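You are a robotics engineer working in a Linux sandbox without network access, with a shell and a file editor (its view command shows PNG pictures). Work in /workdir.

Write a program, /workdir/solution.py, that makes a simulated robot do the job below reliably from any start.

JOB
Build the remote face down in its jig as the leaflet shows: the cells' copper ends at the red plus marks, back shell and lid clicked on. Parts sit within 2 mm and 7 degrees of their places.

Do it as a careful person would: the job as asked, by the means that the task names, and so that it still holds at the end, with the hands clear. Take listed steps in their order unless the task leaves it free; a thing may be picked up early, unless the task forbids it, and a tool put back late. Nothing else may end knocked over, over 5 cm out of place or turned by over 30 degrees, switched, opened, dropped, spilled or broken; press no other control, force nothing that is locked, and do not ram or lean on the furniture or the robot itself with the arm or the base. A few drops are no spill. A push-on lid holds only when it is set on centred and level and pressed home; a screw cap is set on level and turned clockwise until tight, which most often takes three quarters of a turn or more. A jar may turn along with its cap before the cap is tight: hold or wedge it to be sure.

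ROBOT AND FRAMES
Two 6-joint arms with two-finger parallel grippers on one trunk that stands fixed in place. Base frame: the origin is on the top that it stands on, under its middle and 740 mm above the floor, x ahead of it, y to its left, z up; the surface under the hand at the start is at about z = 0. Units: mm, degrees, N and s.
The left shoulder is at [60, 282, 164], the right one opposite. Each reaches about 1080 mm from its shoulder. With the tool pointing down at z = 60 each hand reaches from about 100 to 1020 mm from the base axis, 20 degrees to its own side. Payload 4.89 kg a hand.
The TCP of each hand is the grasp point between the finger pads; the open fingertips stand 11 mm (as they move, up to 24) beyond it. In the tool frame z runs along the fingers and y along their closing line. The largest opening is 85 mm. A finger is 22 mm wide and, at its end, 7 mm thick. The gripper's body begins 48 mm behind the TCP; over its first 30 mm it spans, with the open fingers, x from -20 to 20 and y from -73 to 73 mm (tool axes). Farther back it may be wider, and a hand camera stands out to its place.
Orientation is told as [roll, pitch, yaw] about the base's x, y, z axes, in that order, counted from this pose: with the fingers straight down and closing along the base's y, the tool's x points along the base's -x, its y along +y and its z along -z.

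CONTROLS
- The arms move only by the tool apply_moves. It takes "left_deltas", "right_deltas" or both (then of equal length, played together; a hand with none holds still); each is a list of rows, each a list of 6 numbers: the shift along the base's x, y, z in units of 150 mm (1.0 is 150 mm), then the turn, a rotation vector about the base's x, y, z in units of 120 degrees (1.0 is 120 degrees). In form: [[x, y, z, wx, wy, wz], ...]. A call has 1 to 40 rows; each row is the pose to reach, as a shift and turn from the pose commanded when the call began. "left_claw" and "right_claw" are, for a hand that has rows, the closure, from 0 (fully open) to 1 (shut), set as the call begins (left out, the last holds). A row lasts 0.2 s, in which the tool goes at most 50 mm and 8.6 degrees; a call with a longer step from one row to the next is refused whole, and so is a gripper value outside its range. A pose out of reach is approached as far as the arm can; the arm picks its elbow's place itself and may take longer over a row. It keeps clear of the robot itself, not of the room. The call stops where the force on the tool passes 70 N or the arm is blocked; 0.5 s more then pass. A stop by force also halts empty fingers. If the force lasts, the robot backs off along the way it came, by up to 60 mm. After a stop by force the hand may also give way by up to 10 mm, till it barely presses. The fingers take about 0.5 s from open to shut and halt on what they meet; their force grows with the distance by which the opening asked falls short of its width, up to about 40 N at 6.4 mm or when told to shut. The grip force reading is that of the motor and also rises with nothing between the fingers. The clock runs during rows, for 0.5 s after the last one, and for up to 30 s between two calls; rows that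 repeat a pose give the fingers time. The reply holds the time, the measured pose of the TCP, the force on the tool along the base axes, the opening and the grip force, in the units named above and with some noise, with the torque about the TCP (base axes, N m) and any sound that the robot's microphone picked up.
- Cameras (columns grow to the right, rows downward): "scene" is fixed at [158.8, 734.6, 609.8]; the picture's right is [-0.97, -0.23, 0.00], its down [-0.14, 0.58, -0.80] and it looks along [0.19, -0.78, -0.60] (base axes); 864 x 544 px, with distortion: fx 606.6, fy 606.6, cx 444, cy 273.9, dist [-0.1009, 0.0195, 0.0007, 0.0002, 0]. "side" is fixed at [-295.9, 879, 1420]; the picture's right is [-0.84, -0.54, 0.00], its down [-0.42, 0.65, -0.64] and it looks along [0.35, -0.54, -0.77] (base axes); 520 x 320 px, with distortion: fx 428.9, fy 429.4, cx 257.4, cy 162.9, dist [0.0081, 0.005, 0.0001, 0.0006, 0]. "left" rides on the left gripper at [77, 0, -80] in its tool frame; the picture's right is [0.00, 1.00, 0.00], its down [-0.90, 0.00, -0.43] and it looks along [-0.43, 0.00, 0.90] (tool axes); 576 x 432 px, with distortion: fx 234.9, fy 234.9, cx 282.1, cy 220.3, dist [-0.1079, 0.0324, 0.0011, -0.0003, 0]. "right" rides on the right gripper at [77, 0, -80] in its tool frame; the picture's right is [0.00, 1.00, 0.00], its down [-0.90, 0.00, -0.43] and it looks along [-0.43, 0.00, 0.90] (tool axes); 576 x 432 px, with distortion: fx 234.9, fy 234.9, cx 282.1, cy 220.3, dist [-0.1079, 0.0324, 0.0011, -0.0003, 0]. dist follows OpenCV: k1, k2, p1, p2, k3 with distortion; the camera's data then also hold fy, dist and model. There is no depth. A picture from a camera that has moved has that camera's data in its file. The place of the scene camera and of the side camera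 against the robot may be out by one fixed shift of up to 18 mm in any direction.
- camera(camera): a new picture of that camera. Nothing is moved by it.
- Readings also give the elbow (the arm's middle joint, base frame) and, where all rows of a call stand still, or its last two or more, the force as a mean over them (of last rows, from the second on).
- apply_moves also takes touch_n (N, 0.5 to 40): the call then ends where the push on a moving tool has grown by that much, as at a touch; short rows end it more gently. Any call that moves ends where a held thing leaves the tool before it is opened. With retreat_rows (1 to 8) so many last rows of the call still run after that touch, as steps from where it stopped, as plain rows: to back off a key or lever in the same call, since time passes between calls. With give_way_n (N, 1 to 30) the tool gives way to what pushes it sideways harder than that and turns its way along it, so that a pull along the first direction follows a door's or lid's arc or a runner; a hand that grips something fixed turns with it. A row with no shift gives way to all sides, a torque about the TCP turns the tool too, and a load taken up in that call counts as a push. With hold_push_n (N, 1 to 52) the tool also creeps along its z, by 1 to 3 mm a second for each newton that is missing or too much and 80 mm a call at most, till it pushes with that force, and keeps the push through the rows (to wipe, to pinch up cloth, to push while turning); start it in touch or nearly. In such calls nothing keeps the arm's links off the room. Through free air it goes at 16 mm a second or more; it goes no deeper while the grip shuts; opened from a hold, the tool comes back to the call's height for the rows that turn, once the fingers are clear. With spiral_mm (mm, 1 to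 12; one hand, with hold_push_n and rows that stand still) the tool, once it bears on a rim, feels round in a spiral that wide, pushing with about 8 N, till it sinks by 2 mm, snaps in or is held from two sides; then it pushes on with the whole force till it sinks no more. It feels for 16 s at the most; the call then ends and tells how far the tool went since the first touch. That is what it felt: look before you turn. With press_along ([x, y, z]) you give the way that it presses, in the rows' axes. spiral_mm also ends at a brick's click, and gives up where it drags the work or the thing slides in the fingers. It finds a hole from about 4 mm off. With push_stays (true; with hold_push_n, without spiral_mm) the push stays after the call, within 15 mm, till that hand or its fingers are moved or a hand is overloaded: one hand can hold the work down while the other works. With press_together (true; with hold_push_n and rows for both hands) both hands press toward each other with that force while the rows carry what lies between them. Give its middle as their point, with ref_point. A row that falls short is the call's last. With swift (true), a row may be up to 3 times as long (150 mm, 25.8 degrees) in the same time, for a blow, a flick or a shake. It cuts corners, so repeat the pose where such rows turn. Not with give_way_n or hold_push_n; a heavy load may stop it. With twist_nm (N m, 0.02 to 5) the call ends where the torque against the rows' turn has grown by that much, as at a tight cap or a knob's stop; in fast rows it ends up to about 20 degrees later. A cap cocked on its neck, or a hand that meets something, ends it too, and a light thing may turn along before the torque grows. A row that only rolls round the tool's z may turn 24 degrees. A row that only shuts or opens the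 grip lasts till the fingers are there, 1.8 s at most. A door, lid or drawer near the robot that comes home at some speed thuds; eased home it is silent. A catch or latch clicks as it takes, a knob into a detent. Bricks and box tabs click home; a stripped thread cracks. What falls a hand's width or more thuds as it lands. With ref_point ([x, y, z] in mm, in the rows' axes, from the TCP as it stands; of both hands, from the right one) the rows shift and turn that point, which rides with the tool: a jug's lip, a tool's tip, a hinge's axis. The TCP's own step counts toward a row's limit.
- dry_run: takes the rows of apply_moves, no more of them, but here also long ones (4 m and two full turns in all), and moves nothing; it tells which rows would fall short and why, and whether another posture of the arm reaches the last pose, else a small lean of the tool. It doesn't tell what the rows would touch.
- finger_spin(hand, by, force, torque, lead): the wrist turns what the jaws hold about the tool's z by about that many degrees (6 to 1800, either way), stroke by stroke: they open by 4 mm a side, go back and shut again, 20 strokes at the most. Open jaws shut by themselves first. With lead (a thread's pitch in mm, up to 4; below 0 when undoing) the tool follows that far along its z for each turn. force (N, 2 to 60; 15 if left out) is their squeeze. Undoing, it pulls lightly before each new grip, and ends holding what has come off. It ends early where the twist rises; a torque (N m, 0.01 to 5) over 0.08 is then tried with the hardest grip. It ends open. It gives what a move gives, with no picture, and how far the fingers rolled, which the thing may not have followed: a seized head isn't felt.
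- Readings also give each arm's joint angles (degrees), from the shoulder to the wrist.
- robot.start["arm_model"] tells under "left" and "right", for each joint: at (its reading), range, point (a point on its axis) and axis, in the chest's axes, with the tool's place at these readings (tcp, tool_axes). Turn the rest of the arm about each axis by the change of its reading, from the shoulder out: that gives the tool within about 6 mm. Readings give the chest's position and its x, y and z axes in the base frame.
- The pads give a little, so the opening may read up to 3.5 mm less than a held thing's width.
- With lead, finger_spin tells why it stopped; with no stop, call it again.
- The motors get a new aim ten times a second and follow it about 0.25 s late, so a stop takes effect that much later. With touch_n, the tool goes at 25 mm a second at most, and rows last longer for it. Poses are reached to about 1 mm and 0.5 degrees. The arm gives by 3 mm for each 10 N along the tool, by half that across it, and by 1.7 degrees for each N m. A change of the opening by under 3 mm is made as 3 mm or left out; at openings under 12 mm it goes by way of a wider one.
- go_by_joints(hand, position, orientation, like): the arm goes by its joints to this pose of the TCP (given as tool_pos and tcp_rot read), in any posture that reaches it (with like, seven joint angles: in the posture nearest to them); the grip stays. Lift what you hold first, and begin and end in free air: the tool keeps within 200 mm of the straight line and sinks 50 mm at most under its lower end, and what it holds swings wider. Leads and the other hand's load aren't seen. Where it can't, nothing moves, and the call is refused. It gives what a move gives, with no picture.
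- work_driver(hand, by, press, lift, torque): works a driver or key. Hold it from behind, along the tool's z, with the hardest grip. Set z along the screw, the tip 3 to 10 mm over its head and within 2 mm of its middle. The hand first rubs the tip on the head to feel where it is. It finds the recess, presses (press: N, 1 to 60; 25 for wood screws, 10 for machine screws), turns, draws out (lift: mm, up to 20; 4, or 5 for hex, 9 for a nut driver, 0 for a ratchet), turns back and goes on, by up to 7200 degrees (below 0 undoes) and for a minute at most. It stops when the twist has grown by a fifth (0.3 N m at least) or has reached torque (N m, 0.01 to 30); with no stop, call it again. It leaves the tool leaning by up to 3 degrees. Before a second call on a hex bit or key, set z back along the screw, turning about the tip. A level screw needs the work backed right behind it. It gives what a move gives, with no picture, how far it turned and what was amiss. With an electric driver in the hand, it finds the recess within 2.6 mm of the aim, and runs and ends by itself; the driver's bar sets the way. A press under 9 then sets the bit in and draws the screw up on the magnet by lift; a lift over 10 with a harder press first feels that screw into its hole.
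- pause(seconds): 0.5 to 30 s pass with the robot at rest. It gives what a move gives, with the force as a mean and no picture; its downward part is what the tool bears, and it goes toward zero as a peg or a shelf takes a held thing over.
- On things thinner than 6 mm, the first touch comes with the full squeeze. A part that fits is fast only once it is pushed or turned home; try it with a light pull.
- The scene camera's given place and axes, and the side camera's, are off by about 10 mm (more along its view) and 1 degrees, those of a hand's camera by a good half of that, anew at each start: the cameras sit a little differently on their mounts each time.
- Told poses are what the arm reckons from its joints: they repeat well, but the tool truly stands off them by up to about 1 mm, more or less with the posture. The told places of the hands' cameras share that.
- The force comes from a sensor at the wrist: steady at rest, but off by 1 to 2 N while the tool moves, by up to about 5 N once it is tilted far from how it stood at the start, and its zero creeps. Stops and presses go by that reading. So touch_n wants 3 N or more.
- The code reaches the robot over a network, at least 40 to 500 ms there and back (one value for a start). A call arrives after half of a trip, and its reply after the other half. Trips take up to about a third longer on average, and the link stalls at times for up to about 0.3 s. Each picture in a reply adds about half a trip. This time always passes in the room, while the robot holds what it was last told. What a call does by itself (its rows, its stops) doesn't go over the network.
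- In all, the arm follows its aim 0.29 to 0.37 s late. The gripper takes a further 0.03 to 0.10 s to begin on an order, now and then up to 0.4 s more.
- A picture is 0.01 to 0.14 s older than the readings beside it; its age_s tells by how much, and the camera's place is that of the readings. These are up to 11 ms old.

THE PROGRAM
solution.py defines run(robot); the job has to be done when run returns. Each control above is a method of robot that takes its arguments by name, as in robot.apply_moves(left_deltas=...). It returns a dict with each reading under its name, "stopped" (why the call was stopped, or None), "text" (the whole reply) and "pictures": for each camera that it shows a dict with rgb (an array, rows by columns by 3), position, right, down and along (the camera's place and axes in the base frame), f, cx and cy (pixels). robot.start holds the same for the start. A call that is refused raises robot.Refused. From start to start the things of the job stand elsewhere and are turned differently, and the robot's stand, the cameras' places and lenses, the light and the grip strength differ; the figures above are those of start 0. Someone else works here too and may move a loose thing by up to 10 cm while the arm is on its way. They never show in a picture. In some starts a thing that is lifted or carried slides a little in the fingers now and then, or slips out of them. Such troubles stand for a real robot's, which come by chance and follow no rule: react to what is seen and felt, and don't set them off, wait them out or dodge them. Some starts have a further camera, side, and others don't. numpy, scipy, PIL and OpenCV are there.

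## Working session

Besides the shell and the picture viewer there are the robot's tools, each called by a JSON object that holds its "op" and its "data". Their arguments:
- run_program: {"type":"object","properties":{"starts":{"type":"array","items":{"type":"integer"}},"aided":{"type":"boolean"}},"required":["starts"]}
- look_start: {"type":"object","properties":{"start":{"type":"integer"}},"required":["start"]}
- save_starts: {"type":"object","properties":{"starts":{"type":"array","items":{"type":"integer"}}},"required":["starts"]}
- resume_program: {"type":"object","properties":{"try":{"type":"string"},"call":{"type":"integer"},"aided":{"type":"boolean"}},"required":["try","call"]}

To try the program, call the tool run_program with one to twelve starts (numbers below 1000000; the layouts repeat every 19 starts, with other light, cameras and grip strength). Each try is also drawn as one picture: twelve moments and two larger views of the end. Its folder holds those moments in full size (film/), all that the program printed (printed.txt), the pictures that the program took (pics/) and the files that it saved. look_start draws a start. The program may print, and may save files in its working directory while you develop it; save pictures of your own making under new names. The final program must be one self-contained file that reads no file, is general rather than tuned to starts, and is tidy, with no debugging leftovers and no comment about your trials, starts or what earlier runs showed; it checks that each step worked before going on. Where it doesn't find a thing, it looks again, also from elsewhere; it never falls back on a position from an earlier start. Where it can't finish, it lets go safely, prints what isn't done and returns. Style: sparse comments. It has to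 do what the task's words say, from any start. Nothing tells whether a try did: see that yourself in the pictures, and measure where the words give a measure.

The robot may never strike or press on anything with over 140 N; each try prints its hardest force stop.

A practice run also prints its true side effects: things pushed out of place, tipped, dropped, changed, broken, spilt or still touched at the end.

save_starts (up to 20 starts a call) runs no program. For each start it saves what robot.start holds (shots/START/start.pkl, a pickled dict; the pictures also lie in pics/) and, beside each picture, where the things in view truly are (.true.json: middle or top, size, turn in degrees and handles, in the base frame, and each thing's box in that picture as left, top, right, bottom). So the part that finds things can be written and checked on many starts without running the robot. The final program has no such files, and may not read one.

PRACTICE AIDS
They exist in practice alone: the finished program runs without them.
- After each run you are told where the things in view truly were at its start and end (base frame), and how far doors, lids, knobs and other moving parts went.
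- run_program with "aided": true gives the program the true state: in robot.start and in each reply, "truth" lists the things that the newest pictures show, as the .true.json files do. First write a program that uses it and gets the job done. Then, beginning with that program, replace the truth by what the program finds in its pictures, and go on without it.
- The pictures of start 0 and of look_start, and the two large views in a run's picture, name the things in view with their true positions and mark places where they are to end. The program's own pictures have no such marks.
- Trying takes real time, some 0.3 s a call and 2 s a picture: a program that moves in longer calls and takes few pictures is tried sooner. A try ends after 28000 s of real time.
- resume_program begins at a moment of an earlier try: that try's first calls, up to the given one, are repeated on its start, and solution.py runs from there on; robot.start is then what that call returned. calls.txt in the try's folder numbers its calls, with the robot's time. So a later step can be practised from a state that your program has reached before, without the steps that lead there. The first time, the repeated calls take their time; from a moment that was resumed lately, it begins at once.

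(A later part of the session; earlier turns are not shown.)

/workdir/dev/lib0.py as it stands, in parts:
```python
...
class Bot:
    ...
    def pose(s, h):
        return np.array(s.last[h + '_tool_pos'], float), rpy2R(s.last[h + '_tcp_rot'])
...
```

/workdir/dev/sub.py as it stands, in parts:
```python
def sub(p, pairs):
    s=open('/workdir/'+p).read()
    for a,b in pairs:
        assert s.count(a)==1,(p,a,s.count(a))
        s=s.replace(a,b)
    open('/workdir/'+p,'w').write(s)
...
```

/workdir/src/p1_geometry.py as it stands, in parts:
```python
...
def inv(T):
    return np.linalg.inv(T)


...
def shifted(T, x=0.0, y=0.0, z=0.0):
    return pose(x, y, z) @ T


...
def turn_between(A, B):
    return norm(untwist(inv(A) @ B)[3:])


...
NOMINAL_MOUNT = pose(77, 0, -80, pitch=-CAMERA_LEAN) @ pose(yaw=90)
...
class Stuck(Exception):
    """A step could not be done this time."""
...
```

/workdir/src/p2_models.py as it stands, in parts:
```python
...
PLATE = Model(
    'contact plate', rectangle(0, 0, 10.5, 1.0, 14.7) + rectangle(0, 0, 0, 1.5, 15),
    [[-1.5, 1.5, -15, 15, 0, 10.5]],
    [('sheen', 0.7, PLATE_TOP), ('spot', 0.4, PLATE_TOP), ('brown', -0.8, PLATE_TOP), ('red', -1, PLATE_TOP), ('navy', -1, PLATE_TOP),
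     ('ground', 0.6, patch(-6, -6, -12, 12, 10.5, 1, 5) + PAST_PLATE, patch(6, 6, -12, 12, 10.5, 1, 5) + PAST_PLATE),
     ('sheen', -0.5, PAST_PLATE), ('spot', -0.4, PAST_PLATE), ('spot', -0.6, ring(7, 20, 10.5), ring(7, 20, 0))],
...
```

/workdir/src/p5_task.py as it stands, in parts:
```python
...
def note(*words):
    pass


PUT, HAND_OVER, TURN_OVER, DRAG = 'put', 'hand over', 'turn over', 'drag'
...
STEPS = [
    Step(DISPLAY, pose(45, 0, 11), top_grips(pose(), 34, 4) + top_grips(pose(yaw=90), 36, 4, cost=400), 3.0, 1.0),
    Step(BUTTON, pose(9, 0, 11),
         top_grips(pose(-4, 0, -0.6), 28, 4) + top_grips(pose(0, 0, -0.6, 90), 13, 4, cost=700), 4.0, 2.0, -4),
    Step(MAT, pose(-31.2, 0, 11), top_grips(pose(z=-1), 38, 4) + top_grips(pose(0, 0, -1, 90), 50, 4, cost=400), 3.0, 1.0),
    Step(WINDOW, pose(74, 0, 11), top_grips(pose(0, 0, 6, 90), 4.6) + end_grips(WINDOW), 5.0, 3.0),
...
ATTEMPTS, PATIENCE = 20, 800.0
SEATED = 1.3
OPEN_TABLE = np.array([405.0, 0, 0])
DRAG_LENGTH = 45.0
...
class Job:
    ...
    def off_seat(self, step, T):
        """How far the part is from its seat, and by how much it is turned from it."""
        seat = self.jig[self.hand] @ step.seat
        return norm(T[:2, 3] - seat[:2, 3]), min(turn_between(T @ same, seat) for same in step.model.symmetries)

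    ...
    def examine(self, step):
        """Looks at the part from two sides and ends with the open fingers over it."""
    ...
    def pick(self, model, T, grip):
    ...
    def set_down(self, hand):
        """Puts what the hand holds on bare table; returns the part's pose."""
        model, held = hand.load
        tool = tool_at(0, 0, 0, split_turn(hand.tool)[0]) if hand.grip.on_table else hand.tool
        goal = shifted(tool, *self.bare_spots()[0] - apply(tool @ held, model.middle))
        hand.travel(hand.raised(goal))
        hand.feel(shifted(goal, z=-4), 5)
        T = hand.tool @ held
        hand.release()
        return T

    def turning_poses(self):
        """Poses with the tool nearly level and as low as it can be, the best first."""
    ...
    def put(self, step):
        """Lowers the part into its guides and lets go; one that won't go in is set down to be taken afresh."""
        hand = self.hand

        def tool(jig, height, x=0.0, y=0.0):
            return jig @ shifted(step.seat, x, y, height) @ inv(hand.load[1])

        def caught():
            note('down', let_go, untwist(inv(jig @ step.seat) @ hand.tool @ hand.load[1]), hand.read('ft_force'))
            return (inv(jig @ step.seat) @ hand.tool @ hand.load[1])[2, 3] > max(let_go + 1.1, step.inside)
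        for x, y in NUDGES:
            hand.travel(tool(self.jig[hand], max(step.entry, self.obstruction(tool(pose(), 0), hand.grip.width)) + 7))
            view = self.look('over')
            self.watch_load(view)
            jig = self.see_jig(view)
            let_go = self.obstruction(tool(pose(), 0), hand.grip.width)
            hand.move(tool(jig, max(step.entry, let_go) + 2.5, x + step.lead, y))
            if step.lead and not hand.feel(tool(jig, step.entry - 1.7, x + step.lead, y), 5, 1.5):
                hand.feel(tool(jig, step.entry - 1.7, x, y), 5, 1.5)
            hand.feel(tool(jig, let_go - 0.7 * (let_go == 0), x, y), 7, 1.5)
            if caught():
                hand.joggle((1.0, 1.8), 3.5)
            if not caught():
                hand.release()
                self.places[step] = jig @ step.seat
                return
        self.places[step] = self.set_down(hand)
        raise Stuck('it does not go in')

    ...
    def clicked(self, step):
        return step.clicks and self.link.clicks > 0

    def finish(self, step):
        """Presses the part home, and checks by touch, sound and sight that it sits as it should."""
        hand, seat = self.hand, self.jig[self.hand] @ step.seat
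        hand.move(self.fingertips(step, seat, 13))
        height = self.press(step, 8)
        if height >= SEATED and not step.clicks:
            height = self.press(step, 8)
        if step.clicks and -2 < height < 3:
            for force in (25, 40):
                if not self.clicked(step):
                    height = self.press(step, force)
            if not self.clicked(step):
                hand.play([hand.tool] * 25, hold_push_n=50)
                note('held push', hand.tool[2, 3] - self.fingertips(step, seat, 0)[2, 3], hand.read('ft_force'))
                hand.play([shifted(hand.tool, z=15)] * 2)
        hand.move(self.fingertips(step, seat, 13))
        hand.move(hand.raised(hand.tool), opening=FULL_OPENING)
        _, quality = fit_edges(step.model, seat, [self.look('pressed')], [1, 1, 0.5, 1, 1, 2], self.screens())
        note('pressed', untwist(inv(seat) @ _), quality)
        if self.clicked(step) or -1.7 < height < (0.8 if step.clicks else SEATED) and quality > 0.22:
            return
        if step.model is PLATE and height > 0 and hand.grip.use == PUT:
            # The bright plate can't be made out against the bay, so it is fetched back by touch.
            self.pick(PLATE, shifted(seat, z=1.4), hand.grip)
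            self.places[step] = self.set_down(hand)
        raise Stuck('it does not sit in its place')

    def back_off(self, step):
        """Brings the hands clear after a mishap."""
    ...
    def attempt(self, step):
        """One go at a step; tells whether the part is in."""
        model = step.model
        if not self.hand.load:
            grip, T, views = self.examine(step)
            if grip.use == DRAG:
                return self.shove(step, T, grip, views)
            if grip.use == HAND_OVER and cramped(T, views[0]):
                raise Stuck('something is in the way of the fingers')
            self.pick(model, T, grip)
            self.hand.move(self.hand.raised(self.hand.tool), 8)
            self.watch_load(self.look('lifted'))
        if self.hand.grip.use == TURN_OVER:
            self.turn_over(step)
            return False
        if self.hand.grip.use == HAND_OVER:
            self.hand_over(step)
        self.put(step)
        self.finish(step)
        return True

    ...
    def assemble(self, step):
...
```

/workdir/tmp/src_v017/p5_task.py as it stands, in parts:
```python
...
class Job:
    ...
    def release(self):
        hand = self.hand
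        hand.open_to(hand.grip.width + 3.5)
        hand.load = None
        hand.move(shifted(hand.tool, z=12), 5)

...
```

```bash
cd /workdir; sed -n 255,365p src/p5_task.py; ls runs/032_start1903; sed -n 215,250p runs/032_start1903/calls.txt; cat runs/032_start1903/printed.txt
```

```text
        """The hands and widths of the grips that have failed on the part at this place."""
        return [(hand, grip.width) for hand, grip, place in self.setbacks if norm(place[:2, 3] - T[:2, 3]) < 10]

    def options(self, step, T):
        """Yields the ways to take the part or, where that keeps failing, to drag it."""
        failures = self.failures(T)
        widths = [width for _, width in failures]
        distance, turn = self.off_seat(step, T)
        reluctance = -500 if distance < 2.5 and turn < 8 and not failures else 2200 - 900 * np.count_nonzero(widths)
        grips = turning_grips(step.model) if step.model.posture(T) == OVERTURNED else step.grips
        ways = [(grip, T @ same) for grip in grips for same in step.model.symmetries] + [(grip, T) for grip in pokes(step, T)]
        for hand, (grip, U) in itertools.product((self.left, self.right), ways):
            take, seat = U @ grip.tool, self.jig[hand] @ step.seat
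            if take[2, 2] > -0.6:
                continue
            put = {PUT: seat @ grip.tool, HAND_OVER: self.meeting_pose(hand)}.get(grip.use, take)
            room = min(hand.clearance(shifted(V, z=z), grip.width + 14, hand.other.rest) for V in (take, put) for z in (0, 40))
            if room > 0 and self.obstruction(inv(self.jig[hand]) @ take, grip.width) < self.slack(step.model, U, grip):
                cost = (grip.cost + 200 * (hand is not self.hand) + 20 * max(0, 15 - room) + 2 * turn_between(U, seat)
                        + abs(hand.wrist_turn(take)) + abs(hand.wrist_turn(put)) + reluctance * (grip.use == DRAG)
                        + 400 * widths.count(grip.width) + 150 * failures.count((hand, grip.width)))
                yield cost, hand, grip, U, take, put

    def choose(self, step, T):
        """Picks a hand and a grip; returns the grip and the part's pose, renamed if it is alike both ways round."""
        for _, hand, grip, U, take, put in sorted(self.options(step, T), key=first)[:25]:
            self.use(hand)
            opening = grip.width + 16
            if hand.reaches(opening, hand.route(take, opening=opening), hand.route(put, take, opening=grip.width)):
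                hand.grip = grip
                note('chose', hand.name, grip.width, grip.cost, grip.use)
                return grip, U
        self.misses = [miss for miss in self.misses if norm((miss - T)[:2, 3]) > 15] + [self.places.pop(step)]
        raise Stuck('no hand reaches it')

    def step_aside(self, take, target):
        """Takes the camera to where it sees the target from another side than it does from the grip."""
        hand, yaw, narrow = self.hand, split_turn(take)[0], self.hand.grip.width + 16
        places = [tool_at(*take[:3, 3], yaw + turn) for turn in (70, -70, 40, -40)]
        places += [hand.looking_at(target, 150, yaw + turn, lean) for lean in (0, -20) for turn in (70, -70, 40, -40, 120, -120)]
        for U, opening in itertools.product(map(hand.raised, places), (FULL_OPENING, narrow)):
            if hand.clearance(U, opening) > 3 and hand.reaches(opening, hand.route(U, opening=opening), hand.route(take, U, opening=narrow)):
                return hand.travel(U, opening)
        return hand.travel(hand.raised(take), narrow)

    def examine(self, step):
        """Looks at the part from two sides and ends with the open fingers over it."""
        model, views = step.model, []
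        if step not in self.places:
            self.find(step)
        for _ in range(7):
            grip, T = self.choose(step, self.places[step])
            hand, take = self.hand, T @ grip.tool
            views = [view for view in views if view.hand is hand]
            if views:
                hand.travel(self.over(model, T, grip), grip.width + 16)
            else:
                self.step_aside(take, apply(T, model.middle))
            views = self.locate(step, views + [self.look('hover' if views else 'aside')])
            if len(views) > 1:
                U = min((self.places[step] @ same for same in model.symmetries), key=lambda U: turn_between(U, T))
                if norm(U[:3, 3] - T[:3, 3]) < 5 and turn_between(U, T) < 12:
                    return grip, U, views
        raise Stuck('it does not stay in one place')

    @staticmethod
    def headroom(model, T, grip):
        """How far the fingertips are under the part's top when they hold it."""
        tips = apply(T @ grip.tool, [[x, y * grip.width / 2, tip_reach(grip.width)] for x in (-11, 11) for y in (-1, 1)])
        return apply(T, model.corners)[:, 2].max() - tips[:, 2].min()

    def over(self, model, T, grip):
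        """The tool pose from which the fingers come down on the part."""
        take = T @ grip.tool
        along_pads = np.array([0, 0, 1]) - take[2, 1] * take[:3, 1]
        height = self.headroom(model, T, grip) + max(9, 36 - apply(T, model.corners)[:, 2].max())
        return shifted(take, *height * along_pads / along_pads[2])

    def slack(self, model, T, grip):
        """By how much the fingers may stop short of a grip and still hold the part."""
        return 0.33 * self.headroom(model, T, grip) if grip.use != DRAG else np.inf

    def pick(self, model, T, grip):
        hand = self.hand
        if tilt_of(T) < 3 or model is CELL and abs(T[2, 0]) < 0.1:
            T = levelled(T)
        if grip.use == HAND_OVER and abs(T[2, 0]) > 0.97:
            T = at_rest(model, T, pose(z=T[2, 3] + model.middle[2] * T[2, 2], pitch=-90 * np.sign(T[2, 0])), T[:3, 3] + [0, 0, 1e4])
        take = T @ grip.tool
        hand.travel(self.over(model, T, grip), grip.width + 12)
        if hand.feel(shifted(take, z=-2 * grip.on_table), 5, opening=grip.width + 6):
            note('touched on the way down', hand.tool[2, 3] - take[2, 3], self.slack(model, T, grip))
            if hand.tool[2, 3] - take[2, 3] > self.slack(model, T, grip) + grip.on_table:
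                raise Stuck('something is in the way of the fingers')
        if not self.close_on(model, T):
            raise Stuck('the fingers did not get it')

    def drag(self, model, T, grip, motion):
        """Moves the part along with a light push of the shut fingertips on its top."""
        hand, top = self.hand, T @ grip.tool
        hand.travel(self.over(model, T, grip), 0)
        if not hand.feel(shifted(top, z=apply(T, model.middle)[2] - apply(T, model.corners)[:, 2].max() - 3), 4, 2):
            raise Stuck('it is not under the fingers')
        goal = motion @ hand.tool
        goal[2, 3] = hand.tool[2, 3]
        hand.joggle((1.2,), 3, hand.between(hand.tool, goal, 2, 3), touch_n=15)
        note('dragged', untwist(inv(goal) @ hand.tool))
        hand.move(shifted(hand.tool, z=13), 8)

    def drag_clear(self, step, T, grip, views):
        """Drags a part that can't be gripped where it lies toward the open table."""
calls.txt
film.png
printed.txt
solution.py
215 353.9 s dry_run
216 355.9 s apply_moves
217 356.1 s camera
218 358.8 s dry_run
219 361.8 s apply_moves
220 361.9 s camera
221 365.7 s apply_moves
222 368.9 s apply_moves
223 370.3 s apply_moves
224 372.2 s apply_moves
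225 372.4 s camera
226 375.8 s apply_moves
227 375.9 s camera
228 377.3 s apply_moves
229 379.1 s apply_moves
230 380.3 s apply_moves
231 381.4 s apply_moves
232 383.0 s dry_run
233 383.3 s dry_run
234 387.4 s apply_moves
235 387.6 s camera
236 388.8 s dry_run
237 390.8 s apply_moves
238 391.1 s camera
239 391.4 s dry_run
240 393.1 s apply_moves
241 393.3 s camera
242 395.4 s dry_run
243 397.2 s apply_moves
244 397.4 s camera
245 397.7 s dry_run
246 399.5 s apply_moves
247 399.7 s camera
248 400.0 s dry_run
249 401.8 s apply_moves
250 402.0 s camera
Not done (contact plate: it is nowhere to be seen): contact plate, cell, cell, battery lid
```

```bash
cd /workdir; cat build.sh dev/aid.py dev/res.py dev/x8.py dev/sum.sh dev/lg.sh; python dev/st.py "contact plate" 26 | head -80
```

```text
#!/bin/bash
# usage: build.sh [dev file]
cd /workdir; cat src/p[1-5]_*.py $1 > solution.py; python -m py_compile solution.py


# ======== DEV ========
import pickle, traceback, time, warnings
warnings.simplefilter('ignore')
np.set_printoptions(precision=2, suppress=True, linewidth=170)
LOG = open('log.txt', 'a', buffering=1)
def fmt(w):
    if isinstance(w, np.ndarray) and w.shape == (4, 4):
        e = Rotation.from_matrix(w[:3, :3]).as_euler('xyz', degrees=True)
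        return f'<{w[0,3]:.1f} {w[1,3]:.1f} {w[2,3]:.1f} r{e[0]:.1f} p{e[1]:.1f} y{e[2]:.1f}>'
    if isinstance(w, (float, np.floating)): return f'{w:.2f}'
    return str(w)
T0 = time.time(); JOB = [None]
def note(*w):
    print(f'[{NOW[0]}]', *map(fmt, w), *([f'(wall {time.time() - T0:.0f}s, robot {JOB[0].link.readings["time"]:.0f}s)'] if w[0] == '==' else []), file=LOG)
    if w[0] == '==': JOB[0].dump()
    if w[0] in ('TROUBLE', 'GAVE UP') and not isinstance(w[1], Stuck): traceback.print_exc(file=LOG); print('BUG', w[1])
NOW = [0]; TIMES = open('times.txt', 'a', buffering=1)
_call = Link.call
def call(self, control, **a):
    t = time.time(); t0 = self.readings['time']
    try: r = _call(self, control, **a)
    finally: NOW[0] += 1
    print(NOW[0], control, 'touch_n' in a, round(self.readings['time'] - t0, 1), round(time.time() - t, 1), file=TIMES)
    if r.get('stopped') and 'as much as was asked' not in r['stopped']: note('STOP', r['stopped'][:150])
    for k in r:
        if not k.startswith("stops so far") and k not in self.robot.start and k not in ('stopped', 'text', 'pictures', 'truth') and control == 'apply_moves' and not any(w in k for w in ('allow a turn', 'mean force', 'stopped in')): note('KEY', k, r[k])
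    for l in r.get('text', '').splitlines():
        if l.split(':')[0] not in r and not l.startswith('stopped') and control == 'apply_moves' or 'click' in l or 'thud' in l: note('TEXT', l[:300])
    if control == 'dry_run' and 'every row' not in r['text']: note('DRY', r['text'][:200])
    return r
Link.call = call
_view = View.__init__
def view_init(s, picture, hand): _view(s, picture, hand); s.picture = picture
View.__init__ = view_init
TRUE = {'display': 'display', 'key mat': 'key mat', 'power button': 'orange power button', 'red window': 'red window', 'circuit board': 'circuit board',
        'back shell': 'back shell', 'contact plate': 'contact plate', 'cell': 'small black cell', 'battery lid': 'battery lid'}
class Logged(Job):
    def __init__(s, robot):
        super().__init__(robot); s.shots = []; s.states = []; JOB[0] = s
    def state(s):
        return dict(call=NOW[0], placed=len(s.placed), hand=s.hand and s.hand.name, mounts={h.name: h.mount.tolist() for h in (s.left, s.right)}, jig={h.name: T.tolist() for h, T in s.jig.items()},
                    room=[float(s.room.left), float(s.room.right), float(s.room.front), s.room.leaflet.tolist()], places={STEPS.index(k): T.tolist() for k, T in s.places.items()})
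    def dump(s):
        s.states.append(s.state())
        pickle.dump(s.states, open('states.pkl', 'wb'))
    def look(s, tag):
        v = s.hand.look(); tr = s.link.readings.get('truth', [])
        s.shots.append(dict(picture=v.picture, name=s.hand.name, tool=v.tool, opening=v.opening, tag=tag, truth=tr, call=NOW[0], step=len(s.placed),
                            load=s.hand.load and s.hand.load[1], places={STEPS.index(k): T for k, T in s.places.items()}))
        if tag not in ('low', 'calib', 'marks', 'over', 'lifted') and len(s.placed) < 10 and tr:
            m = STEPS[len(s.placed)].model; c = [t for t in tr if t['name'] == TRUE[m.name]]
            t = min(c, key=lambda t: norm(np.array(t['centre']) - v.tool[:3, 3])) if c else None
            note('  true', tag, *((t['centre'], t['yaw'], t['tilt']) if t else ()))
        return v
def run(robot):
    job = Logged(robot)
    try:
        if 'RESUME' in globals():
            R = RESUME; NOW[0] = R['call']
            for h in (job.left, job.right): h.mount = np.array(R['mounts'][h.name]); job.jig[h] = np.array(R['jig'][h.name])
            job.hand = getattr(job, R['hand']); job.placed = STEPS[:R['placed']]
            job.room.left, job.room.right, job.room.front = R['room'][:3]; job.room.leaflet = np.array(R['room'][3]); job.room.leaflet_boxes = LEAFLET.boxes
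            job.places = {STEPS[k]: np.array(T) for k, T in R['places'].items()}
            globals().get('experiment', lambda j: j.build())(job)
        else: globals().get('experiment', lambda j: j.run())(job)
        note('==', 'end')
    except Exception: traceback.print_exc(file=LOG); print('CRASH')
    pickle.dump(dict(shots=job.shots, mounts={h.name: h.mount for h in (job.left, job.right)}, jig={h.name: T for h, T in job.jig.items()}, state=job.state()), open('shots.pkl', 'wb'))
"""res.py RUN PLACED >> solution.py : resume at the beginning of that step; prints the call on stderr"""
import sys,pickle
S=[s for s in pickle.load(open(f'/workdir/runs/{sys.argv[1]}/states.pkl','rb')) if s['placed']==int(sys.argv[2])][0]
print('RESUME =',S); print('call',S['call'],file=sys.stderr)
def experiment(job):
    step = STEPS[6]; hand = job.hand; seat = job.jig[hand] @ step.seat
    hand.grip = min((g for g in step.grips if not g.cost and g.use == PUT), key=lambda g: turn_between(seat @ g.tool, hand.tool))
    press = job.press; job.press = lambda *a: 4.2
    try: job.finish(step)
    except Stuck as e: note('TROUBLE', e)
    job.press = press
    global PATIENCE; PATIENCE = 150
    job.back_off(step); job.assemble(step)
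#!/bin/bash
for r in /workdir/runs/$1_*; do echo "## $(basename $r)"; grep "TROUBLE\|] == \|turning\|Traceback\|GAVE\|dragged\|offered\|leant\|held push" $r/log.txt | sed 's/(wall.*//; s/stopped in row//; s/; the commanded.*//; s/TROUBLE/!/; s/== //; s/turning.*/turning/; s/dragged.*/dragged/; s/offered.*/offered/' | cut -c1-90 | head -${N:-45} | tr '\n' '|'; echo; done
#!/bin/bash
# lg.sh RUN FROM TO [exclude]
awk -v a=$2 -v b=$3 '{n=substr($1,2)+0; if (n>=a && n<=b) print}' /workdir/runs/$1/log.txt | grep -vE "\] (${4:-xxxx}) " | cut -c1-${5:-130}
```

```bash
cd /workdir; cp solution.py tmp/final_keep.py; cat > solution.py <<'E'
def run(robot):
    print(robot.start.get('stopped'))
    print(robot.start.get('text'))
E
awk 'NR>1{d=$2-p; print $1, d, $4} {p=$2}' runs/032_start1903/calls.txt | sed -n 190,235p | tr '\n' ';'
```

```text
191 5.3 apply_moves;192 3.3 apply_moves;193 1.4 apply_moves;194 2 apply_moves;195 0.2 camera;196 4.8 apply_moves;197 0.1 camera;198 1.6 apply_moves;199 1.8 apply_moves;200 1.3 apply_moves;201 2 apply_moves;202 1.3 apply_moves;203 1.5 apply_moves;204 1.4 apply_moves;205 1.2 apply_moves;206 1.9 apply_moves;207 1.1 apply_moves;208 2.7 apply_moves;209 1.2 apply_moves;210 3.2 apply_moves;211 1.1 apply_moves;212 1.2 apply_moves;213 0.2 camera;214 1.5 dry_run;215 0.3 dry_run;216 2 apply_moves;217 0.2 camera;218 2.7 dry_run;219 3 apply_moves;220 0.1 camera;221 3.8 apply_moves;222 3.2 apply_moves;223 1.4 apply_moves;224 1.9 apply_moves;225 0.2 camera;226 3.4 apply_moves;227 0.1 camera;228 1.4 apply_moves;229 1.8 apply_moves;230 1.2 apply_moves;231 1.1 apply_moves;232 1.6 dry_run;233 0.3 dry_run;234 4.1 apply_moves;235 0.2 camera;236 1.2 dry_run;
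```

{"op": "resume_program", "data": {"try": "032_start1903", "call": 229}}

```text
start 1903: the program ran to its end; ended at 379 s after 0 calls; force stops 1, the hardest at 70 N; side effects: w remote contact is still touched; picture: runs/033_start1903/film.png
truly, at the start (base frame, mm): display middle [188.0, 248.0, 19.0], turned -89.0 degrees; key mat middle [187.0, 325.0, 20.0], turned -89.0 degrees; orange power button middle [186.0, 390.0, 21.0], turned -89.0 degrees; red window middle [419.0, 367.0, 6.0], turned -7.0 degrees; circuit board middle [262.0, 281.0, 22.0], turned -89.0 degrees; contact plate middle [390.0, -11.0, 5.0], turned -104.0 degrees; small black cell middle [302.0, -195.0, 19.0], turned -90.0 degrees; small black cell middle [302.0, -280.0, 19.0], turned -90.0 degrees; back shell middle [438.0, -251.0, 15.0], turned -78.0 degrees; battery lid middle [446.0, -405.0, 6.0], turned -69.0 degrees; leaflet middle [580.0, 100.0, 133.0], turned -104.0 degrees; right parts board middle [338.0, -215.0, 14.0], turned -90.0 degrees; left parts board middle [222.0, 290.0, 9.0], turned -89.0 degrees; front shell middle [278.0, 55.0, 14.0], turned -90.0 degrees
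truly, at the end (base frame, mm): display middle [278.0, 9.0, 13.0], turned -90.0 degrees; key mat middle [278.0, 86.0, 11.0], turned -90.0 degrees; orange power button middle [279.0, 45.0, 12.0], turned -90.0 degrees; red window middle [278.0, -19.0, 17.0], turned -90.0 degrees; circuit board middle [278.0, 56.0, 21.0], turned -90.0 degrees; contact plate middle [278.0, 123.0, 26.0], turned -90.0 degrees; small black cell middle [302.0, -195.0, 19.0], turned -90.0 degrees; small black cell middle [302.0, -280.0, 19.0], turned -90.0 degrees; back shell middle [278.0, 55.0, 23.0], turned -90.0 degrees; battery lid middle [446.0, -405.0, 6.0], turned -69.0 degrees; front shell middle [278.0, 55.0, 14.0], turned -90.0 degrees; left parts board middle [222.0, 290.0, 9.0], turned -89.0 degrees; leaflet middle [580.0, 100.0, 133.0], turned -104.0 degrees; right parts board middle [338.0, -215.0, 14.0], turned -90.0 degrees
stopped in row 6 (right hand): the force on the tool passed its limit at 70 N (the readings are from after the stop); the commanded pose is now the measured one
time: 379.1
left_tool_pos: [52.8, 149.3, 700.2]
left_tcp_rot: [0.3, 0.2, -61.8]
left_ft_force: [0.5, 0.0, -0.3]
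left_ft_torque: [0.0, 0.07, 0.0]
left_gripper_width: 85.2
left_finger_force: 0.1
left_joint angles: [62.1, -4.1, 0.0, 29.4, 25.1, 90.3, 0.4]
left_elbow: [40.1, 444.1, 588.1]
right_tool_pos: [278.6, 123.2, 54.8]
right_tcp_rot: [-0.1, 0.0, -0.3]
right_ft_force: [-0.5, 0.1, 2.8]
right_ft_torque: [-0.07, 0.03, -0.02]
right_gripper_width: 0.0
right_finger_force: 42.0
right_joint angles: [54.9, 24.0, 0.0, 106.6, 130.6, 90.0, 55.1]
right_elbow: [154.0, -275.0, 552.1]
right joints allow a turn about the tool's z of: [120.0, -230.0]
chest position: [0.0, -0.1, 163.8]
chest axes: [[1.0, 0.0, 0.0], [0.0, 1.0, 0.0], [0.0, 0.0, 1.0]]
stops so far: 1, the hardest at 70 N
stopped in row 6 (right hand): the force on the tool passed its limit at 70 N (the readings are from after the stop); the commanded pose is now the measured one
```

```bash
cd /workdir; cp tmp/final_keep.py solution.py; cd dev; cat sub.py; python - <<'E'
from sub import sub
sub('src/p5_task.py', [
("""                hand.release()
                self.places[step] = jig @ step.seat
                return
""", """                self.places[step] = jig @ step.seat
                return hand.release()
"""),
("""        if self.clicked(step) or -1.7 < height < (0.8 if step.clicks else SEATED) and quality > 0.22:
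            return
        if step.model is PLATE and height > 0 and hand.grip.use == PUT:
            # The bright plate can't be made out against the bay, so it is fetched back by touch.
            self.pick(PLATE, shifted(seat, z=1.4), hand.grip)
            self.places[step] = self.set_down(hand)
        raise Stuck('it does not sit in its place')
""", """        if self.clicked(step) or SUNK < height < (0.8 if step.clicks else SEATED) and quality > 0.22:
            return
        if step.model is PLATE and height > SUNK and hand.grip.use == PUT:
            self.pick(PLATE, shifted(seat, z=1.4), hand.grip)
            self.places[step] = self.set_down(hand)
        elif step.model is PLATE:
            del self.places[step]
        raise Stuck('it does not sit in its place')

    def left_in_bay(self, step):
        \"\"\"Tells whether the plate has left the fingers over its seat; there it shows too little and has to be felt for.\"\"\"
        return (step.model is PLATE and step in self.places and not self.hand.load
                and all(self.off_seat(step, T)[0] < 20 for T in (self.places[step], self.hand.tool)))
"""),
("""        model = step.model
        if not self.hand.load:
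            grip, T, views = self.examine(step)
""", """        model = step.model
        if self.left_in_bay(step):
            self.finish(step)
            return True
        if not self.hand.load:
            grip, T, views = self.examine(step)
"""),
("SEATED = 1.3\n", "SUNK, SEATED = -1.7, 1.3\n"),
])
E
cd ..; cat > dev/x9.py <<'E'
def experiment(job):
    step = STEPS[6]; hand = job.hand; seat = job.jig[hand] @ step.seat
    hand.grip = min((g for g in step.grips if not g.cost and g.use == PUT), key=lambda g: turn_between(seat @ g.tool, hand.tool))
    hand.load = PLATE, inv(hand.grip.tool)
    global PATIENCE; PATIENCE = 150
    job.back_off(step); note('places', job.places[step]); job.assemble(step)
_J = pose(278.6, 55.2, 0, -90).tolist()
RESUME = dict(call=229, placed=6, hand='right', mounts={n: NOMINAL_MOUNT.tolist() for n in ('left', 'right')}, jig={'left': _J, 'right': _J},
              room=[600, -555, 750, pose(580, 100, 0, -104).tolist()], places={6: pose(390, -11, 0, -104).tolist()})
E
grep -n "arm_model" src/*; grep -n "def grounded" -A14 src/p2*; ./build.sh "dev/aid.py dev/x9.py"; grep "calib" runs/031_*/log.txt | head -3
```

```text
def sub(p, pairs):
    s=open('/workdir/'+p).read()
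    for a,b in pairs:
        assert s.count(a)==1,(p,a,s.count(a))
        s=s.replace(a,b)
    open('/workdir/'+p,'w').write(s)
def cut(p,a,b):
    s=open('/workdir/'+p).read(); i=s.index(a); return s[i:s.index(b,i)]
src/p4_motion.py:50:        return np.array(self.readings['arm_model'][name]['point'][0][:2])
107:    def grounded(self, T):
108-        return shifted(T, z=-apply(T, self.corners)[:, 2].min())
109-
110-    def footprint(self, T):
111-        """An upright box round the part, and its frame."""
112-        frame = pose(*T[:2, 3], 0, yaw_of(T))
113-        corners = apply(inv(frame) @ T, self.corners)
114-        return np.c_[corners.min(0), corners.max(0)].reshape(1, 6), frame
115-
116-    def half_turned(self, T, axis):
117-        return T @ pose(*self.middle, **{axis: 180}) @ pose(*-self.middle)
118-
119-
120-KEYS = [((i - 1.5) * 12.5, (j - 1) * 12.5) for i in range(4) for j in range(3)]
121-
runs/031_start106/log.txt:[14] calib right <277.9 5.3 -0.1 r-0.1 p0.0 y-90.0> 0.82 [-3.89  1.28  0.74  0.36  0.01  0.41]
runs/031_start106/log.txt:[39] calib left <278.3 5.7 -0.3 r-0.1 p0.1 y-89.8> 0.71 [ 1.36  2.22 -3.31  0.05  0.75  0.01]
runs/031_start108/log.txt:[14] calib right <228.2 4.9 0.1 r-0.1 p0.0 y-90.1> 0.75 [-0.51  0.17 13.61 -0.37  0.07 -0.12]
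```

{"op": "resume_program", "data": {"try": "032_start1903", "call": 229}}

```text
start 1903: the program ran to its end; ended at 389 s after 8 calls; force stops 1, the hardest at 70 N; side effects: none; picture: runs/034_start1903/film.png
truly, at the start (base frame, mm): display middle [188.0, 248.0, 19.0], turned -89.0 degrees; key mat middle [187.0, 325.0, 20.0], turned -89.0 degrees; orange power button middle [186.0, 390.0, 21.0], turned -89.0 degrees; red window middle [419.0, 367.0, 6.0], turned -7.0 degrees; circuit board middle [262.0, 281.0, 22.0], turned -89.0 degrees; contact plate middle [390.0, -11.0, 5.0], turned -104.0 degrees; small black cell middle [302.0, -195.0, 19.0], turned -90.0 degrees; small black cell middle [302.0, -280.0, 19.0], turned -90.0 degrees; back shell middle [438.0, -251.0, 15.0], turned -78.0 degrees; battery lid middle [446.0, -405.0, 6.0], turned -69.0 degrees; leaflet middle [580.0, 100.0, 133.0], turned -104.0 degrees; right parts board middle [338.0, -215.0, 14.0], turned -90.0 degrees; left parts board middle [222.0, 290.0, 9.0], turned -89.0 degrees; front shell middle [278.0, 55.0, 14.0], turned -90.0 degrees
truly, at the end (base frame, mm): contact plate middle [278.0, 123.0, 26.0], turned -90.0 degrees; small black cell middle [302.0, -195.0, 19.0], turned -90.0 degrees; small black cell middle [302.0, -280.0, 19.0], turned -90.0 degrees; back shell middle [278.0, 55.0, 23.0], turned -90.0 degrees; battery lid middle [446.0, -405.0, 6.0], turned -69.0 degrees; front shell middle [278.0, 55.0, 14.0], turned -90.0 degrees; left parts board middle [222.0, 290.0, 9.0], turned -89.0 degrees; leaflet middle [580.0, 100.0, 133.0], turned -104.0 degrees; right parts board middle [338.0, -215.0, 14.0], turned -90.0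 degrees
```

```bash
cd /workdir; cat runs/034_start1903/log.txt | cut -c1-160
```

```text
[231] STOP stopped in row 3 (right hand): the held thing left the tool; the commanded pose is now the measured one
[231] places <278.6 123.1 26.7 r0.0 p-0.1 y-90.3>
[234] press 8 True -0.80 [ 0.3 -0.6  1.9]
[237] pressed [-0.45  0.   -0.   -0.04 -0.04  2.73] 0.46
[237] == end (wall 56s, robot 388s)
```

```bash
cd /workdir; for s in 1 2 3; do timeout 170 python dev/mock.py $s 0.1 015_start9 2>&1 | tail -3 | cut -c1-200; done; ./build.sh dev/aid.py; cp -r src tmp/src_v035
```

```text
== display | == power button | == key mat | TROUBLE force | == red window | TROUBLE something is in the way of the fingers | == circuit board | == back shell | TROUBLE it does not sit in its place | =
== display | == power button | == key mat | == red window | TROUBLE something is in the way of the fingers | TROUBLE force | TROUBLE force | == circuit board | == back shell | == contact plate | TROUB
== display | TROUBLE force | == power button | == key mat | == red window | == circuit board | == back shell | == contact plate | == cell | == cell | == battery lid | TROUBLE force | calls 215 21 s
```

{"op": "run_program", "data": {"starts": [1908,1909,1910,1911,1912,1913,1914,1915]}}

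```text
start 1908: the program ran to its end; ended at 518 s after 322 calls; force stops 0; side effects: none; picture: runs/035_start1908/film.png
truly, at the start (base frame, mm): display middle [217.0, 196.0, 19.0], turned -105.0 degrees; key mat middle [237.0, 271.0, 20.0], turned -105.0 degrees; orange power button middle [253.0, 333.0, 21.0], turned -105.0 degrees; red window middle [342.0, -28.0, 6.0], turned -175.0 degrees; circuit board middle [298.0, 208.0, 22.0], turned -105.0 degrees; contact plate middle [445.0, -118.0, 5.0], turned 155.0 degrees; small black cell middle [302.0, -295.0, 19.0], turned -90.0 degrees; small black cell middle [302.0, -380.0, 19.0], turned -90.0 degrees; back shell middle [333.0, -167.0, 17.0], turned -180.0 degrees; battery lid middle [461.0, -320.0, 6.0], turned 32.0 degrees; leaflet middle [617.0, -128.0, 133.0], turned -91.0 degrees; right parts board middle [338.0, -315.0, 14.0], turned -90.0 degrees; front shell middle [278.0, -45.0, 14.0], turned -90.0 degrees
truly, at the end (base frame, mm): display middle [278.0, -90.0, 13.0], turned -90.0 degrees; key mat middle [278.0, -14.0, 11.0], turned -90.0 degrees; orange power button middle [278.0, -54.0, 12.0], turned -90.0 degrees; red window middle [278.0, -119.0, 17.0], turned -90.0 degrees; circuit board middle [278.0, -44.0, 21.0], turned -90.0 degrees; contact plate middle [278.0, 23.0, 26.0], turned 91.0 degrees; small black cell middle [269.0, -1.0, 26.0], turned 90.0 degrees; small black cell middle [288.0, 0.0, 26.0], turned -90.0 degrees; back shell middle [278.0, -45.0, 23.0], turned -90.0 degrees; battery lid middle [278.0, 2.0, 28.0], turned -90.0 degrees

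start 1909: the program ran to its end; ended at 625 s after 355 calls; force stops 0; side effects: none; picture: runs/035_start1909/film.png
truly, at the start (base frame, mm): display middle [220.0, 239.0, 19.0], turned -101.0 degrees; key mat middle [234.0, 315.0, 20.0], turned -101.0 degrees; orange power button middle [246.0, 378.0, 21.0], turned -101.0 degrees; red window middle [305.0, 402.0, 2.0], turned -59.0 degrees; circuit board middle [299.0, 257.0, 22.0], turned -101.0 degrees; contact plate middle [263.0, 117.0, 5.0], turned 86.0 degrees; small black cell middle [246.0, -318.0, 19.0], turned -69.0 degrees; small black cell middle [276.0, -397.0, 19.0], turned -69.0 degrees; back shell middle [308.0, -268.0, 19.0], turned -69.0 degrees; battery lid middle [504.0, -424.0, 6.0], turned -22.0 degrees; leaflet middle [563.0, -90.0, 133.0], turned -88.0 degrees; front shell middle [278.0, -45.0, 14.0], turned -90.0 degrees; right parts board middle [287.0, -324.0, 14.0], turned -69.0 degrees
truly, at the end (base frame, mm): display middle [279.0, -90.0, 13.0], turned -90.0 degrees; key mat middle [279.0, -13.0, 11.0], turned -90.0 degrees; orange power button middle [279.0, -54.0, 12.0], turned -90.0 degrees; red window middle [279.0, -119.0, 17.0], turned -90.0 degrees; circuit board middle [278.0, -45.0, 21.0], turned -90.0 degrees; contact plate middle [278.0, 23.0, 26.0], turned 90.0 degrees; small black cell middle [269.0, -1.0, 26.0], turned 90.0 degrees; small black cell middle [288.0, -1.0, 26.0], turned -90.0 degrees; back shell middle [278.0, -45.0, 23.0], turned -90.0 degrees; battery lid middle [279.0, 2.0, 28.0], turned -90.0 degrees

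start 1910: the program ran to its end; ended at 913 s after 564 calls; force stops 0; side effects: none; picture: runs/035_start1910/film.png
truly, at the start (base frame, mm): display middle [283.0, 167.0, 19.0], turned -90.0 degrees; key mat middle [283.0, 244.0, 20.0], turned -90.0 degrees; orange power button middle [282.0, 309.0, 21.0], turned -90.0 degrees; circuit board middle [358.0, 199.0, 22.0], turned -90.0 degrees; contact plate middle [396.0, -263.0, 5.0], turned 171.0 degrees; small black cell middle [203.0, -333.0, 19.0], turned -82.0 degrees; small black cell middle [214.0, -418.0, 19.0], turned -82.0 degrees; back shell middle [275.0, -299.0, 19.0], turned -82.0 degrees; battery lid middle [567.0, -414.0, 6.0], turned -140.0 degrees; leaflet middle [585.0, -12.0, 133.0], turned -91.0 degrees; left parts board middle [318.0, 209.0, 9.0], turned -90.0 degrees; right parts board middle [241.0, -348.0, 14.0], turned -82.0 degrees; front shell middle [278.0, -45.0, 14.0], turned -90.0 degrees
truly, at the end (base frame, mm): display middle [277.0, -90.0, 13.0], turned -90.0 degrees; key mat middle [278.0, -14.0, 11.0], turned -90.0 degrees; orange power button middle [278.0, -54.0, 12.0], turned -90.0 degrees; red window middle [265.0, -104.0, 18.0], turned -135.0 degrees; circuit board middle [358.0, 199.0, 22.0], turned -90.0 degrees; contact plate middle [396.0, -263.0, 5.0], turned 171.0 degrees; small black cell middle [203.0, -333.0, 19.0], turned -82.0 degrees; small black cell middle [214.0, -418.0, 19.0], turned -82.0 degrees; back shell middle [275.0, -299.0, 19.0], turned -82.0 degrees; battery lid middle [567.0, -414.0, 6.0], turned -140.0 degrees
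Not done (red window: it is not under the fingers): red window, circuit board, back shell, contact plate, cell, cell, battery lid

start 1911: the program ran to its end; ended at 587 s after 318 calls; force stops 0; side effects: none; picture: runs/035_start1911/film.png
truly, at the start (base frame, mm): display middle [291.0, 277.0, 19.0], turned -114.0 degrees; key mat middle [323.0, 347.0, 20.0], turned -114.0 degrees; orange power button middle [350.0, 406.0, 21.0], turned -114.0 degrees; red window middle [166.0, 54.0, 6.0], turned 103.0 degrees; circuit board middle [373.0, 275.0, 22.0], turned -114.0 degrees; contact plate middle [434.0, -150.0, 5.0], turned 114.0 degrees; small black cell middle [272.0, -236.0, 19.0], turned -96.0 degrees; small black cell middle [263.0, -320.0, 19.0], turned -96.0 degrees; back shell middle [350.0, -219.0, 19.0], turned -96.0 degrees; battery lid middle [548.0, -307.0, 6.0], turned -97.0 degrees; leaflet middle [577.0, -24.0, 133.0], turned -89.0 degrees; front shell middle [278.0, 5.0, 14.0], turned -90.0 degrees; right parts board middle [306.0, -259.0, 14.0], turned -96.0 degrees; left parts board middle [341.0, 301.0, 9.0], turned -114.0 degrees
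truly, at the end (base frame, mm): display middle [278.0, -39.0, 13.0], turned -90.0 degrees; key mat middle [278.0, 37.0, 11.0], turned -90.0 degrees; orange power button middle [278.0, -4.0, 12.0], turned -90.0 degrees; circuit board middle [278.0, 6.0, 21.0], turned -90.0 degrees; contact plate middle [278.0, 74.0, 26.0], turned 90.0 degrees; small black cell middle [288.0, 50.0, 26.0], turned -90.0 degrees; small black cell middle [269.0, 49.0, 26.0], turned 90.0 degrees; back shell middle [278.0, 6.0, 23.0], turned -90.0 degrees; battery lid middle [278.0, 52.0, 28.0], turned -90.0 degrees

start 1912: the program ran to its end; ended at 870 s after 465 calls; force stops 0; side effects: none; picture: runs/035_start1912/film.png
truly, at the start (base frame, mm): display middle [223.0, 167.0, 19.0], turned -100.0 degrees; key mat middle [236.0, 243.0, 20.0], turned -100.0 degrees; orange power button middle [247.0, 307.0, 21.0], turned -100.0 degrees; red window middle [328.0, 59.0, 2.0], turned 93.0 degrees; circuit board middle [303.0, 186.0, 22.0], turned -100.0 degrees; contact plate middle [168.0, -270.0, 5.0], turned -42.0 degrees; small black cell middle [326.0, -323.0, 19.0], turned -98.0 degrees; small black cell middle [313.0, -407.0, 19.0], turned -98.0 degrees; back shell middle [405.0, -309.0, 19.0], turned -98.0 degrees; battery lid middle [380.0, -579.0, 6.0], turned 104.0 degrees; leaflet middle [596.0, -42.0, 133.0], turned -95.0 degrees; left parts board middle [265.0, 203.0, 9.0], turned -100.0 degrees; right parts board middle [358.0, -348.0, 14.0], turned -98.0 degrees
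truly, at the end (base frame, mm): display middle [278.0, -140.0, 13.0], turned -90.0 degrees; key mat middle [278.0, -64.0, 11.0], turned -90.0 degrees; orange power button middle [278.0, -104.0, 12.0], turned -90.0 degrees; red window middle [279.0, -169.0, 17.0], turned -90.0 degrees; circuit board middle [279.0, -95.0, 21.0], turned -90.0 degrees; contact plate middle [279.0, -27.0, 26.0], turned -90.0 degrees; small black cell middle [288.0, -51.0, 26.0], turned -90.0 degrees; small black cell middle [269.0, -52.0, 26.0], turned 90.0 degrees; back shell middle [278.0, -95.0, 23.0], turned -90.0 degrees; battery lid middle [278.0, -49.0, 28.0], turned -90.0 degrees

start 1913: the program ran to its end; ended at 524 s after 327 calls; force stops 0; side effects: none; picture: runs/035_start1913/film.png
truly, at the start (base frame, mm): display middle [235.0, 194.0, 19.0], turned -88.0 degrees; key mat middle [233.0, 271.0, 20.0], turned -88.0 degrees; orange power button middle [231.0, 336.0, 21.0], turned -88.0 degrees; red window middle [378.0, -12.0, 6.0], turned 23.0 degrees; circuit board middle [309.0, 228.0, 22.0], turned -88.0 degrees; contact plate middle [147.0, -80.0, 5.0], turned 173.0 degrees; small black cell middle [219.0, -295.0, 19.0], turned -95.0 degrees; small black cell middle [212.0, -380.0, 19.0], turned -95.0 degrees; back shell middle [297.0, -277.0, 19.0], turned -95.0 degrees; battery lid middle [440.0, -308.0, 6.0], turned -1.0 degrees; leaflet middle [553.0, 11.0, 133.0], turned -99.0 degrees
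truly, at the end (base frame, mm): display middle [228.0, -40.0, 13.0], turned -90.0 degrees; key mat middle [229.0, 36.0, 11.0], turned -90.0 degrees; orange power button middle [228.0, -4.0, 12.0], turned -90.0 degrees; red window middle [228.0, -69.0, 17.0], turned -90.0 degrees; circuit board middle [228.0, 5.0, 21.0], turned -90.0 degrees; small black cell middle [218.0, 48.0, 26.0], turned 90.0 degrees; small black cell middle [237.0, 48.0, 26.0], turned -90.0 degrees; back shell middle [228.0, 5.0, 23.0], turned -90.0 degrees; battery lid middle [228.0, 51.0, 28.0], turned -90.0 degrees

start 1914: the program ran to its end; ended at 642 s after 350 calls; force stops 0; side effects: none; picture: runs/035_start1914/film.png
truly, at the start (base frame, mm): display middle [298.0, 206.0, 19.0], turned -90.0 degrees; key mat middle [298.0, 283.0, 20.0], turned -90.0 degrees; orange power button middle [298.0, 348.0, 21.0], turned -90.0 degrees; red window middle [340.0, 86.0, 6.0], turned -117.0 degrees; circuit board middle [373.0, 238.0, 22.0], turned -90.0 degrees; contact plate middle [482.0, -339.0, 5.0], turned 139.0 degrees; small black cell middle [258.0, -350.0, 19.0], turned -80.0 degrees; small black cell middle [273.0, -434.0, 19.0], turned -80.0 degrees; back shell middle [293.0, -221.0, 15.0], turned 7.0 degrees; battery lid middle [393.0, -425.0, 12.0], turned -163.0 degrees; leaflet middle [570.0, 12.0, 133.0], turned -83.0 degrees; left parts board middle [333.0, 248.0, 9.0], turned -90.0 degrees; front shell middle [278.0, -45.0, 14.0], turned -90.0 degrees; right parts board middle [296.0, -363.0, 14.0], turned -80.0 degrees
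truly, at the end (base frame, mm): display middle [279.0, -90.0, 13.0], turned -90.0 degrees; key mat middle [278.0, -14.0, 11.0], turned -90.0 degrees; orange power button middle [278.0, -54.0, 12.0], turned -90.0 degrees; circuit board middle [278.0, -45.0, 21.0], turned -90.0 degrees; contact plate middle [278.0, 23.0, 26.0], turned 90.0 degrees; small black cell middle [269.0, 0.0, 26.0], turned 90.0 degrees; small black cell middle [288.0, 0.0, 26.0], turned -90.0 degrees; back shell middle [279.0, -45.0, 23.0], turned -90.0 degrees; battery lid middle [278.0, 2.0, 28.0], turned -90.0 degrees

start 1915: the program ran to its end; ended at 535 s after 326 calls; force stops 0; side effects: none; picture: runs/035_start1915/film.png
truly, at the start (base frame, mm): display middle [186.0, 232.0, 19.0], turned -87.0 degrees; key mat middle [182.0, 309.0, 20.0], turned -87.0 degrees; orange power button middle [179.0, 374.0, 21.0], turned -87.0 degrees; red window middle [319.0, -170.0, 6.0], turned 96.0 degrees; circuit board middle [259.0, 268.0, 22.0], turned -87.0 degrees; contact plate middle [435.0, -33.0, 5.0], turned 112.0 degrees; small black cell middle [258.0, -332.0, 19.0], turned -71.0 degrees; small black cell middle [285.0, -412.0, 19.0], turned -71.0 degrees; back shell middle [322.0, -283.0, 19.0], turned -71.0 degrees; battery lid middle [407.0, -454.0, 10.0], turned 55.0 degrees; leaflet middle [578.0, -41.0, 133.0], turned -89.0 degrees; front shell middle [228.0, -45.0, 14.0], turned -90.0 degrees
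truly, at the end (base frame, mm): display middle [228.0, -90.0, 13.0], turned -90.0 degrees; key mat middle [228.0, -14.0, 11.0], turned -90.0 degrees; orange power button middle [228.0, -54.0, 12.0], turned -90.0 degrees; circuit board middle [228.0, -45.0, 21.0], turned -90.0 degrees; contact plate middle [228.0, 23.0, 26.0], turned 90.0 degrees; small black cell middle [238.0, -1.0, 26.0], turned -90.0 degrees; small black cell middle [219.0, -1.0, 26.0], turned 89.0 degrees; back shell middle [228.0, -45.0, 23.0], turned -90.0 degrees; battery lid middle [228.0, 2.0, 28.0], turned -90.0 degrees
```

```bash
cd /workdir; dev/sum.sh 035; grep -n "== red window" runs/035_start1910/log.txt
```

```text
## 035_start1908
[54] display |[78] power button |[103] key mat |[127] red window |[151] circuit board |[175] back shell |[203] contact plate |[216] !  7 (right hand): the held thing left the tool|[243] cell |[268] cell |[294] battery lid |[322] end |
## 035_start1909
[54] display |[78] power button |[103] key mat |[116] !  10 (right hand): the held thing left the tool|[132] ! the fingers did not get it|[159] red window |[180] offered|[200] circuit board |[224] back shell |[252] contact plate |[276] cell |[301] cell |[326] battery lid |[355] end |
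## 035_start1910
[54] display |[78] power button |[102] key mat |[126] red window |[139] !  21 (left hand): the held thing left the tool|[152] ! something is in the way of the fingers|[165] ! something is in the way of the fingers|[178] ! something is in the way of the fingers|[192] ! something is in the way of the fingers|[205] dragged|[217] ! it is not under the fingers|[230] dragged|[251] ! something is in the way of the fingers|[261] ! something is in the way of the fingers|[273] ! something is in the way of the fingers|[289] dragged|[417] ! it is nowhere to be seen|[461] ! something is in the way of the fingers|[472] ! something is in the way of the fingers|[482] ! something is in the way of the fingers|[495] dragged|[519] ! it is not under the fingers|[535] dragged|[561] dragged|[562] GAVE UP red window: it is not under the fingers|[564] end |
## 035_start1911
[54] display |[78] power button |[104] key mat |[128] red window |[152] circuit board |[176] back shell |[204] contact plate |[230] cell |[258] cell |[287] battery lid |[318] end |
## 035_start1912
[54] display |[67] !  8 (left hand): the held thing left the tool|[94] power button |[108] !  15 (right hand): the held thing left the tool|[136] dragged|[163] key mat |[187] red window |[206] offered|[215] !  9 (left hand): the held thing left the tool|[240] !  8 (left hand): the held thing left the tool|[262] !  9 (left hand): the held thing left the tool|[285] offered|[306] circuit board |[330] back shell |[360] contact plate |[385] cell |[410] cell |[436] battery lid |[465] end |
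## 035_start1913
[54] display |[78] power button |[103] key mat |[127] red window |[151] circuit board |[175] back shell |[186] !  5 (right hand): the held thing left the tool|[219] contact plate |[243] cell |[272] cell |[298] battery lid |[327] end |
## 035_start1914
[54] display |[78] power button |[104] ! it does not sit in its place|[121] ! something is in the way of the fingers|[134] dragged|[141] key mat |[165] red window |[189] circuit board |[213] back shell |[241] contact plate |[269] cell |[295] cell |[321] battery lid |[350] end |
## 035_start1915
[54] display |[79] power button |[115] key mat |[139] red window |[164] circuit board |[188] back shell |[218] contact plate |[242] cell |[271] cell |[296] battery lid |[326] end |
76:[126] == red window (wall 570s, robot 207s)
```

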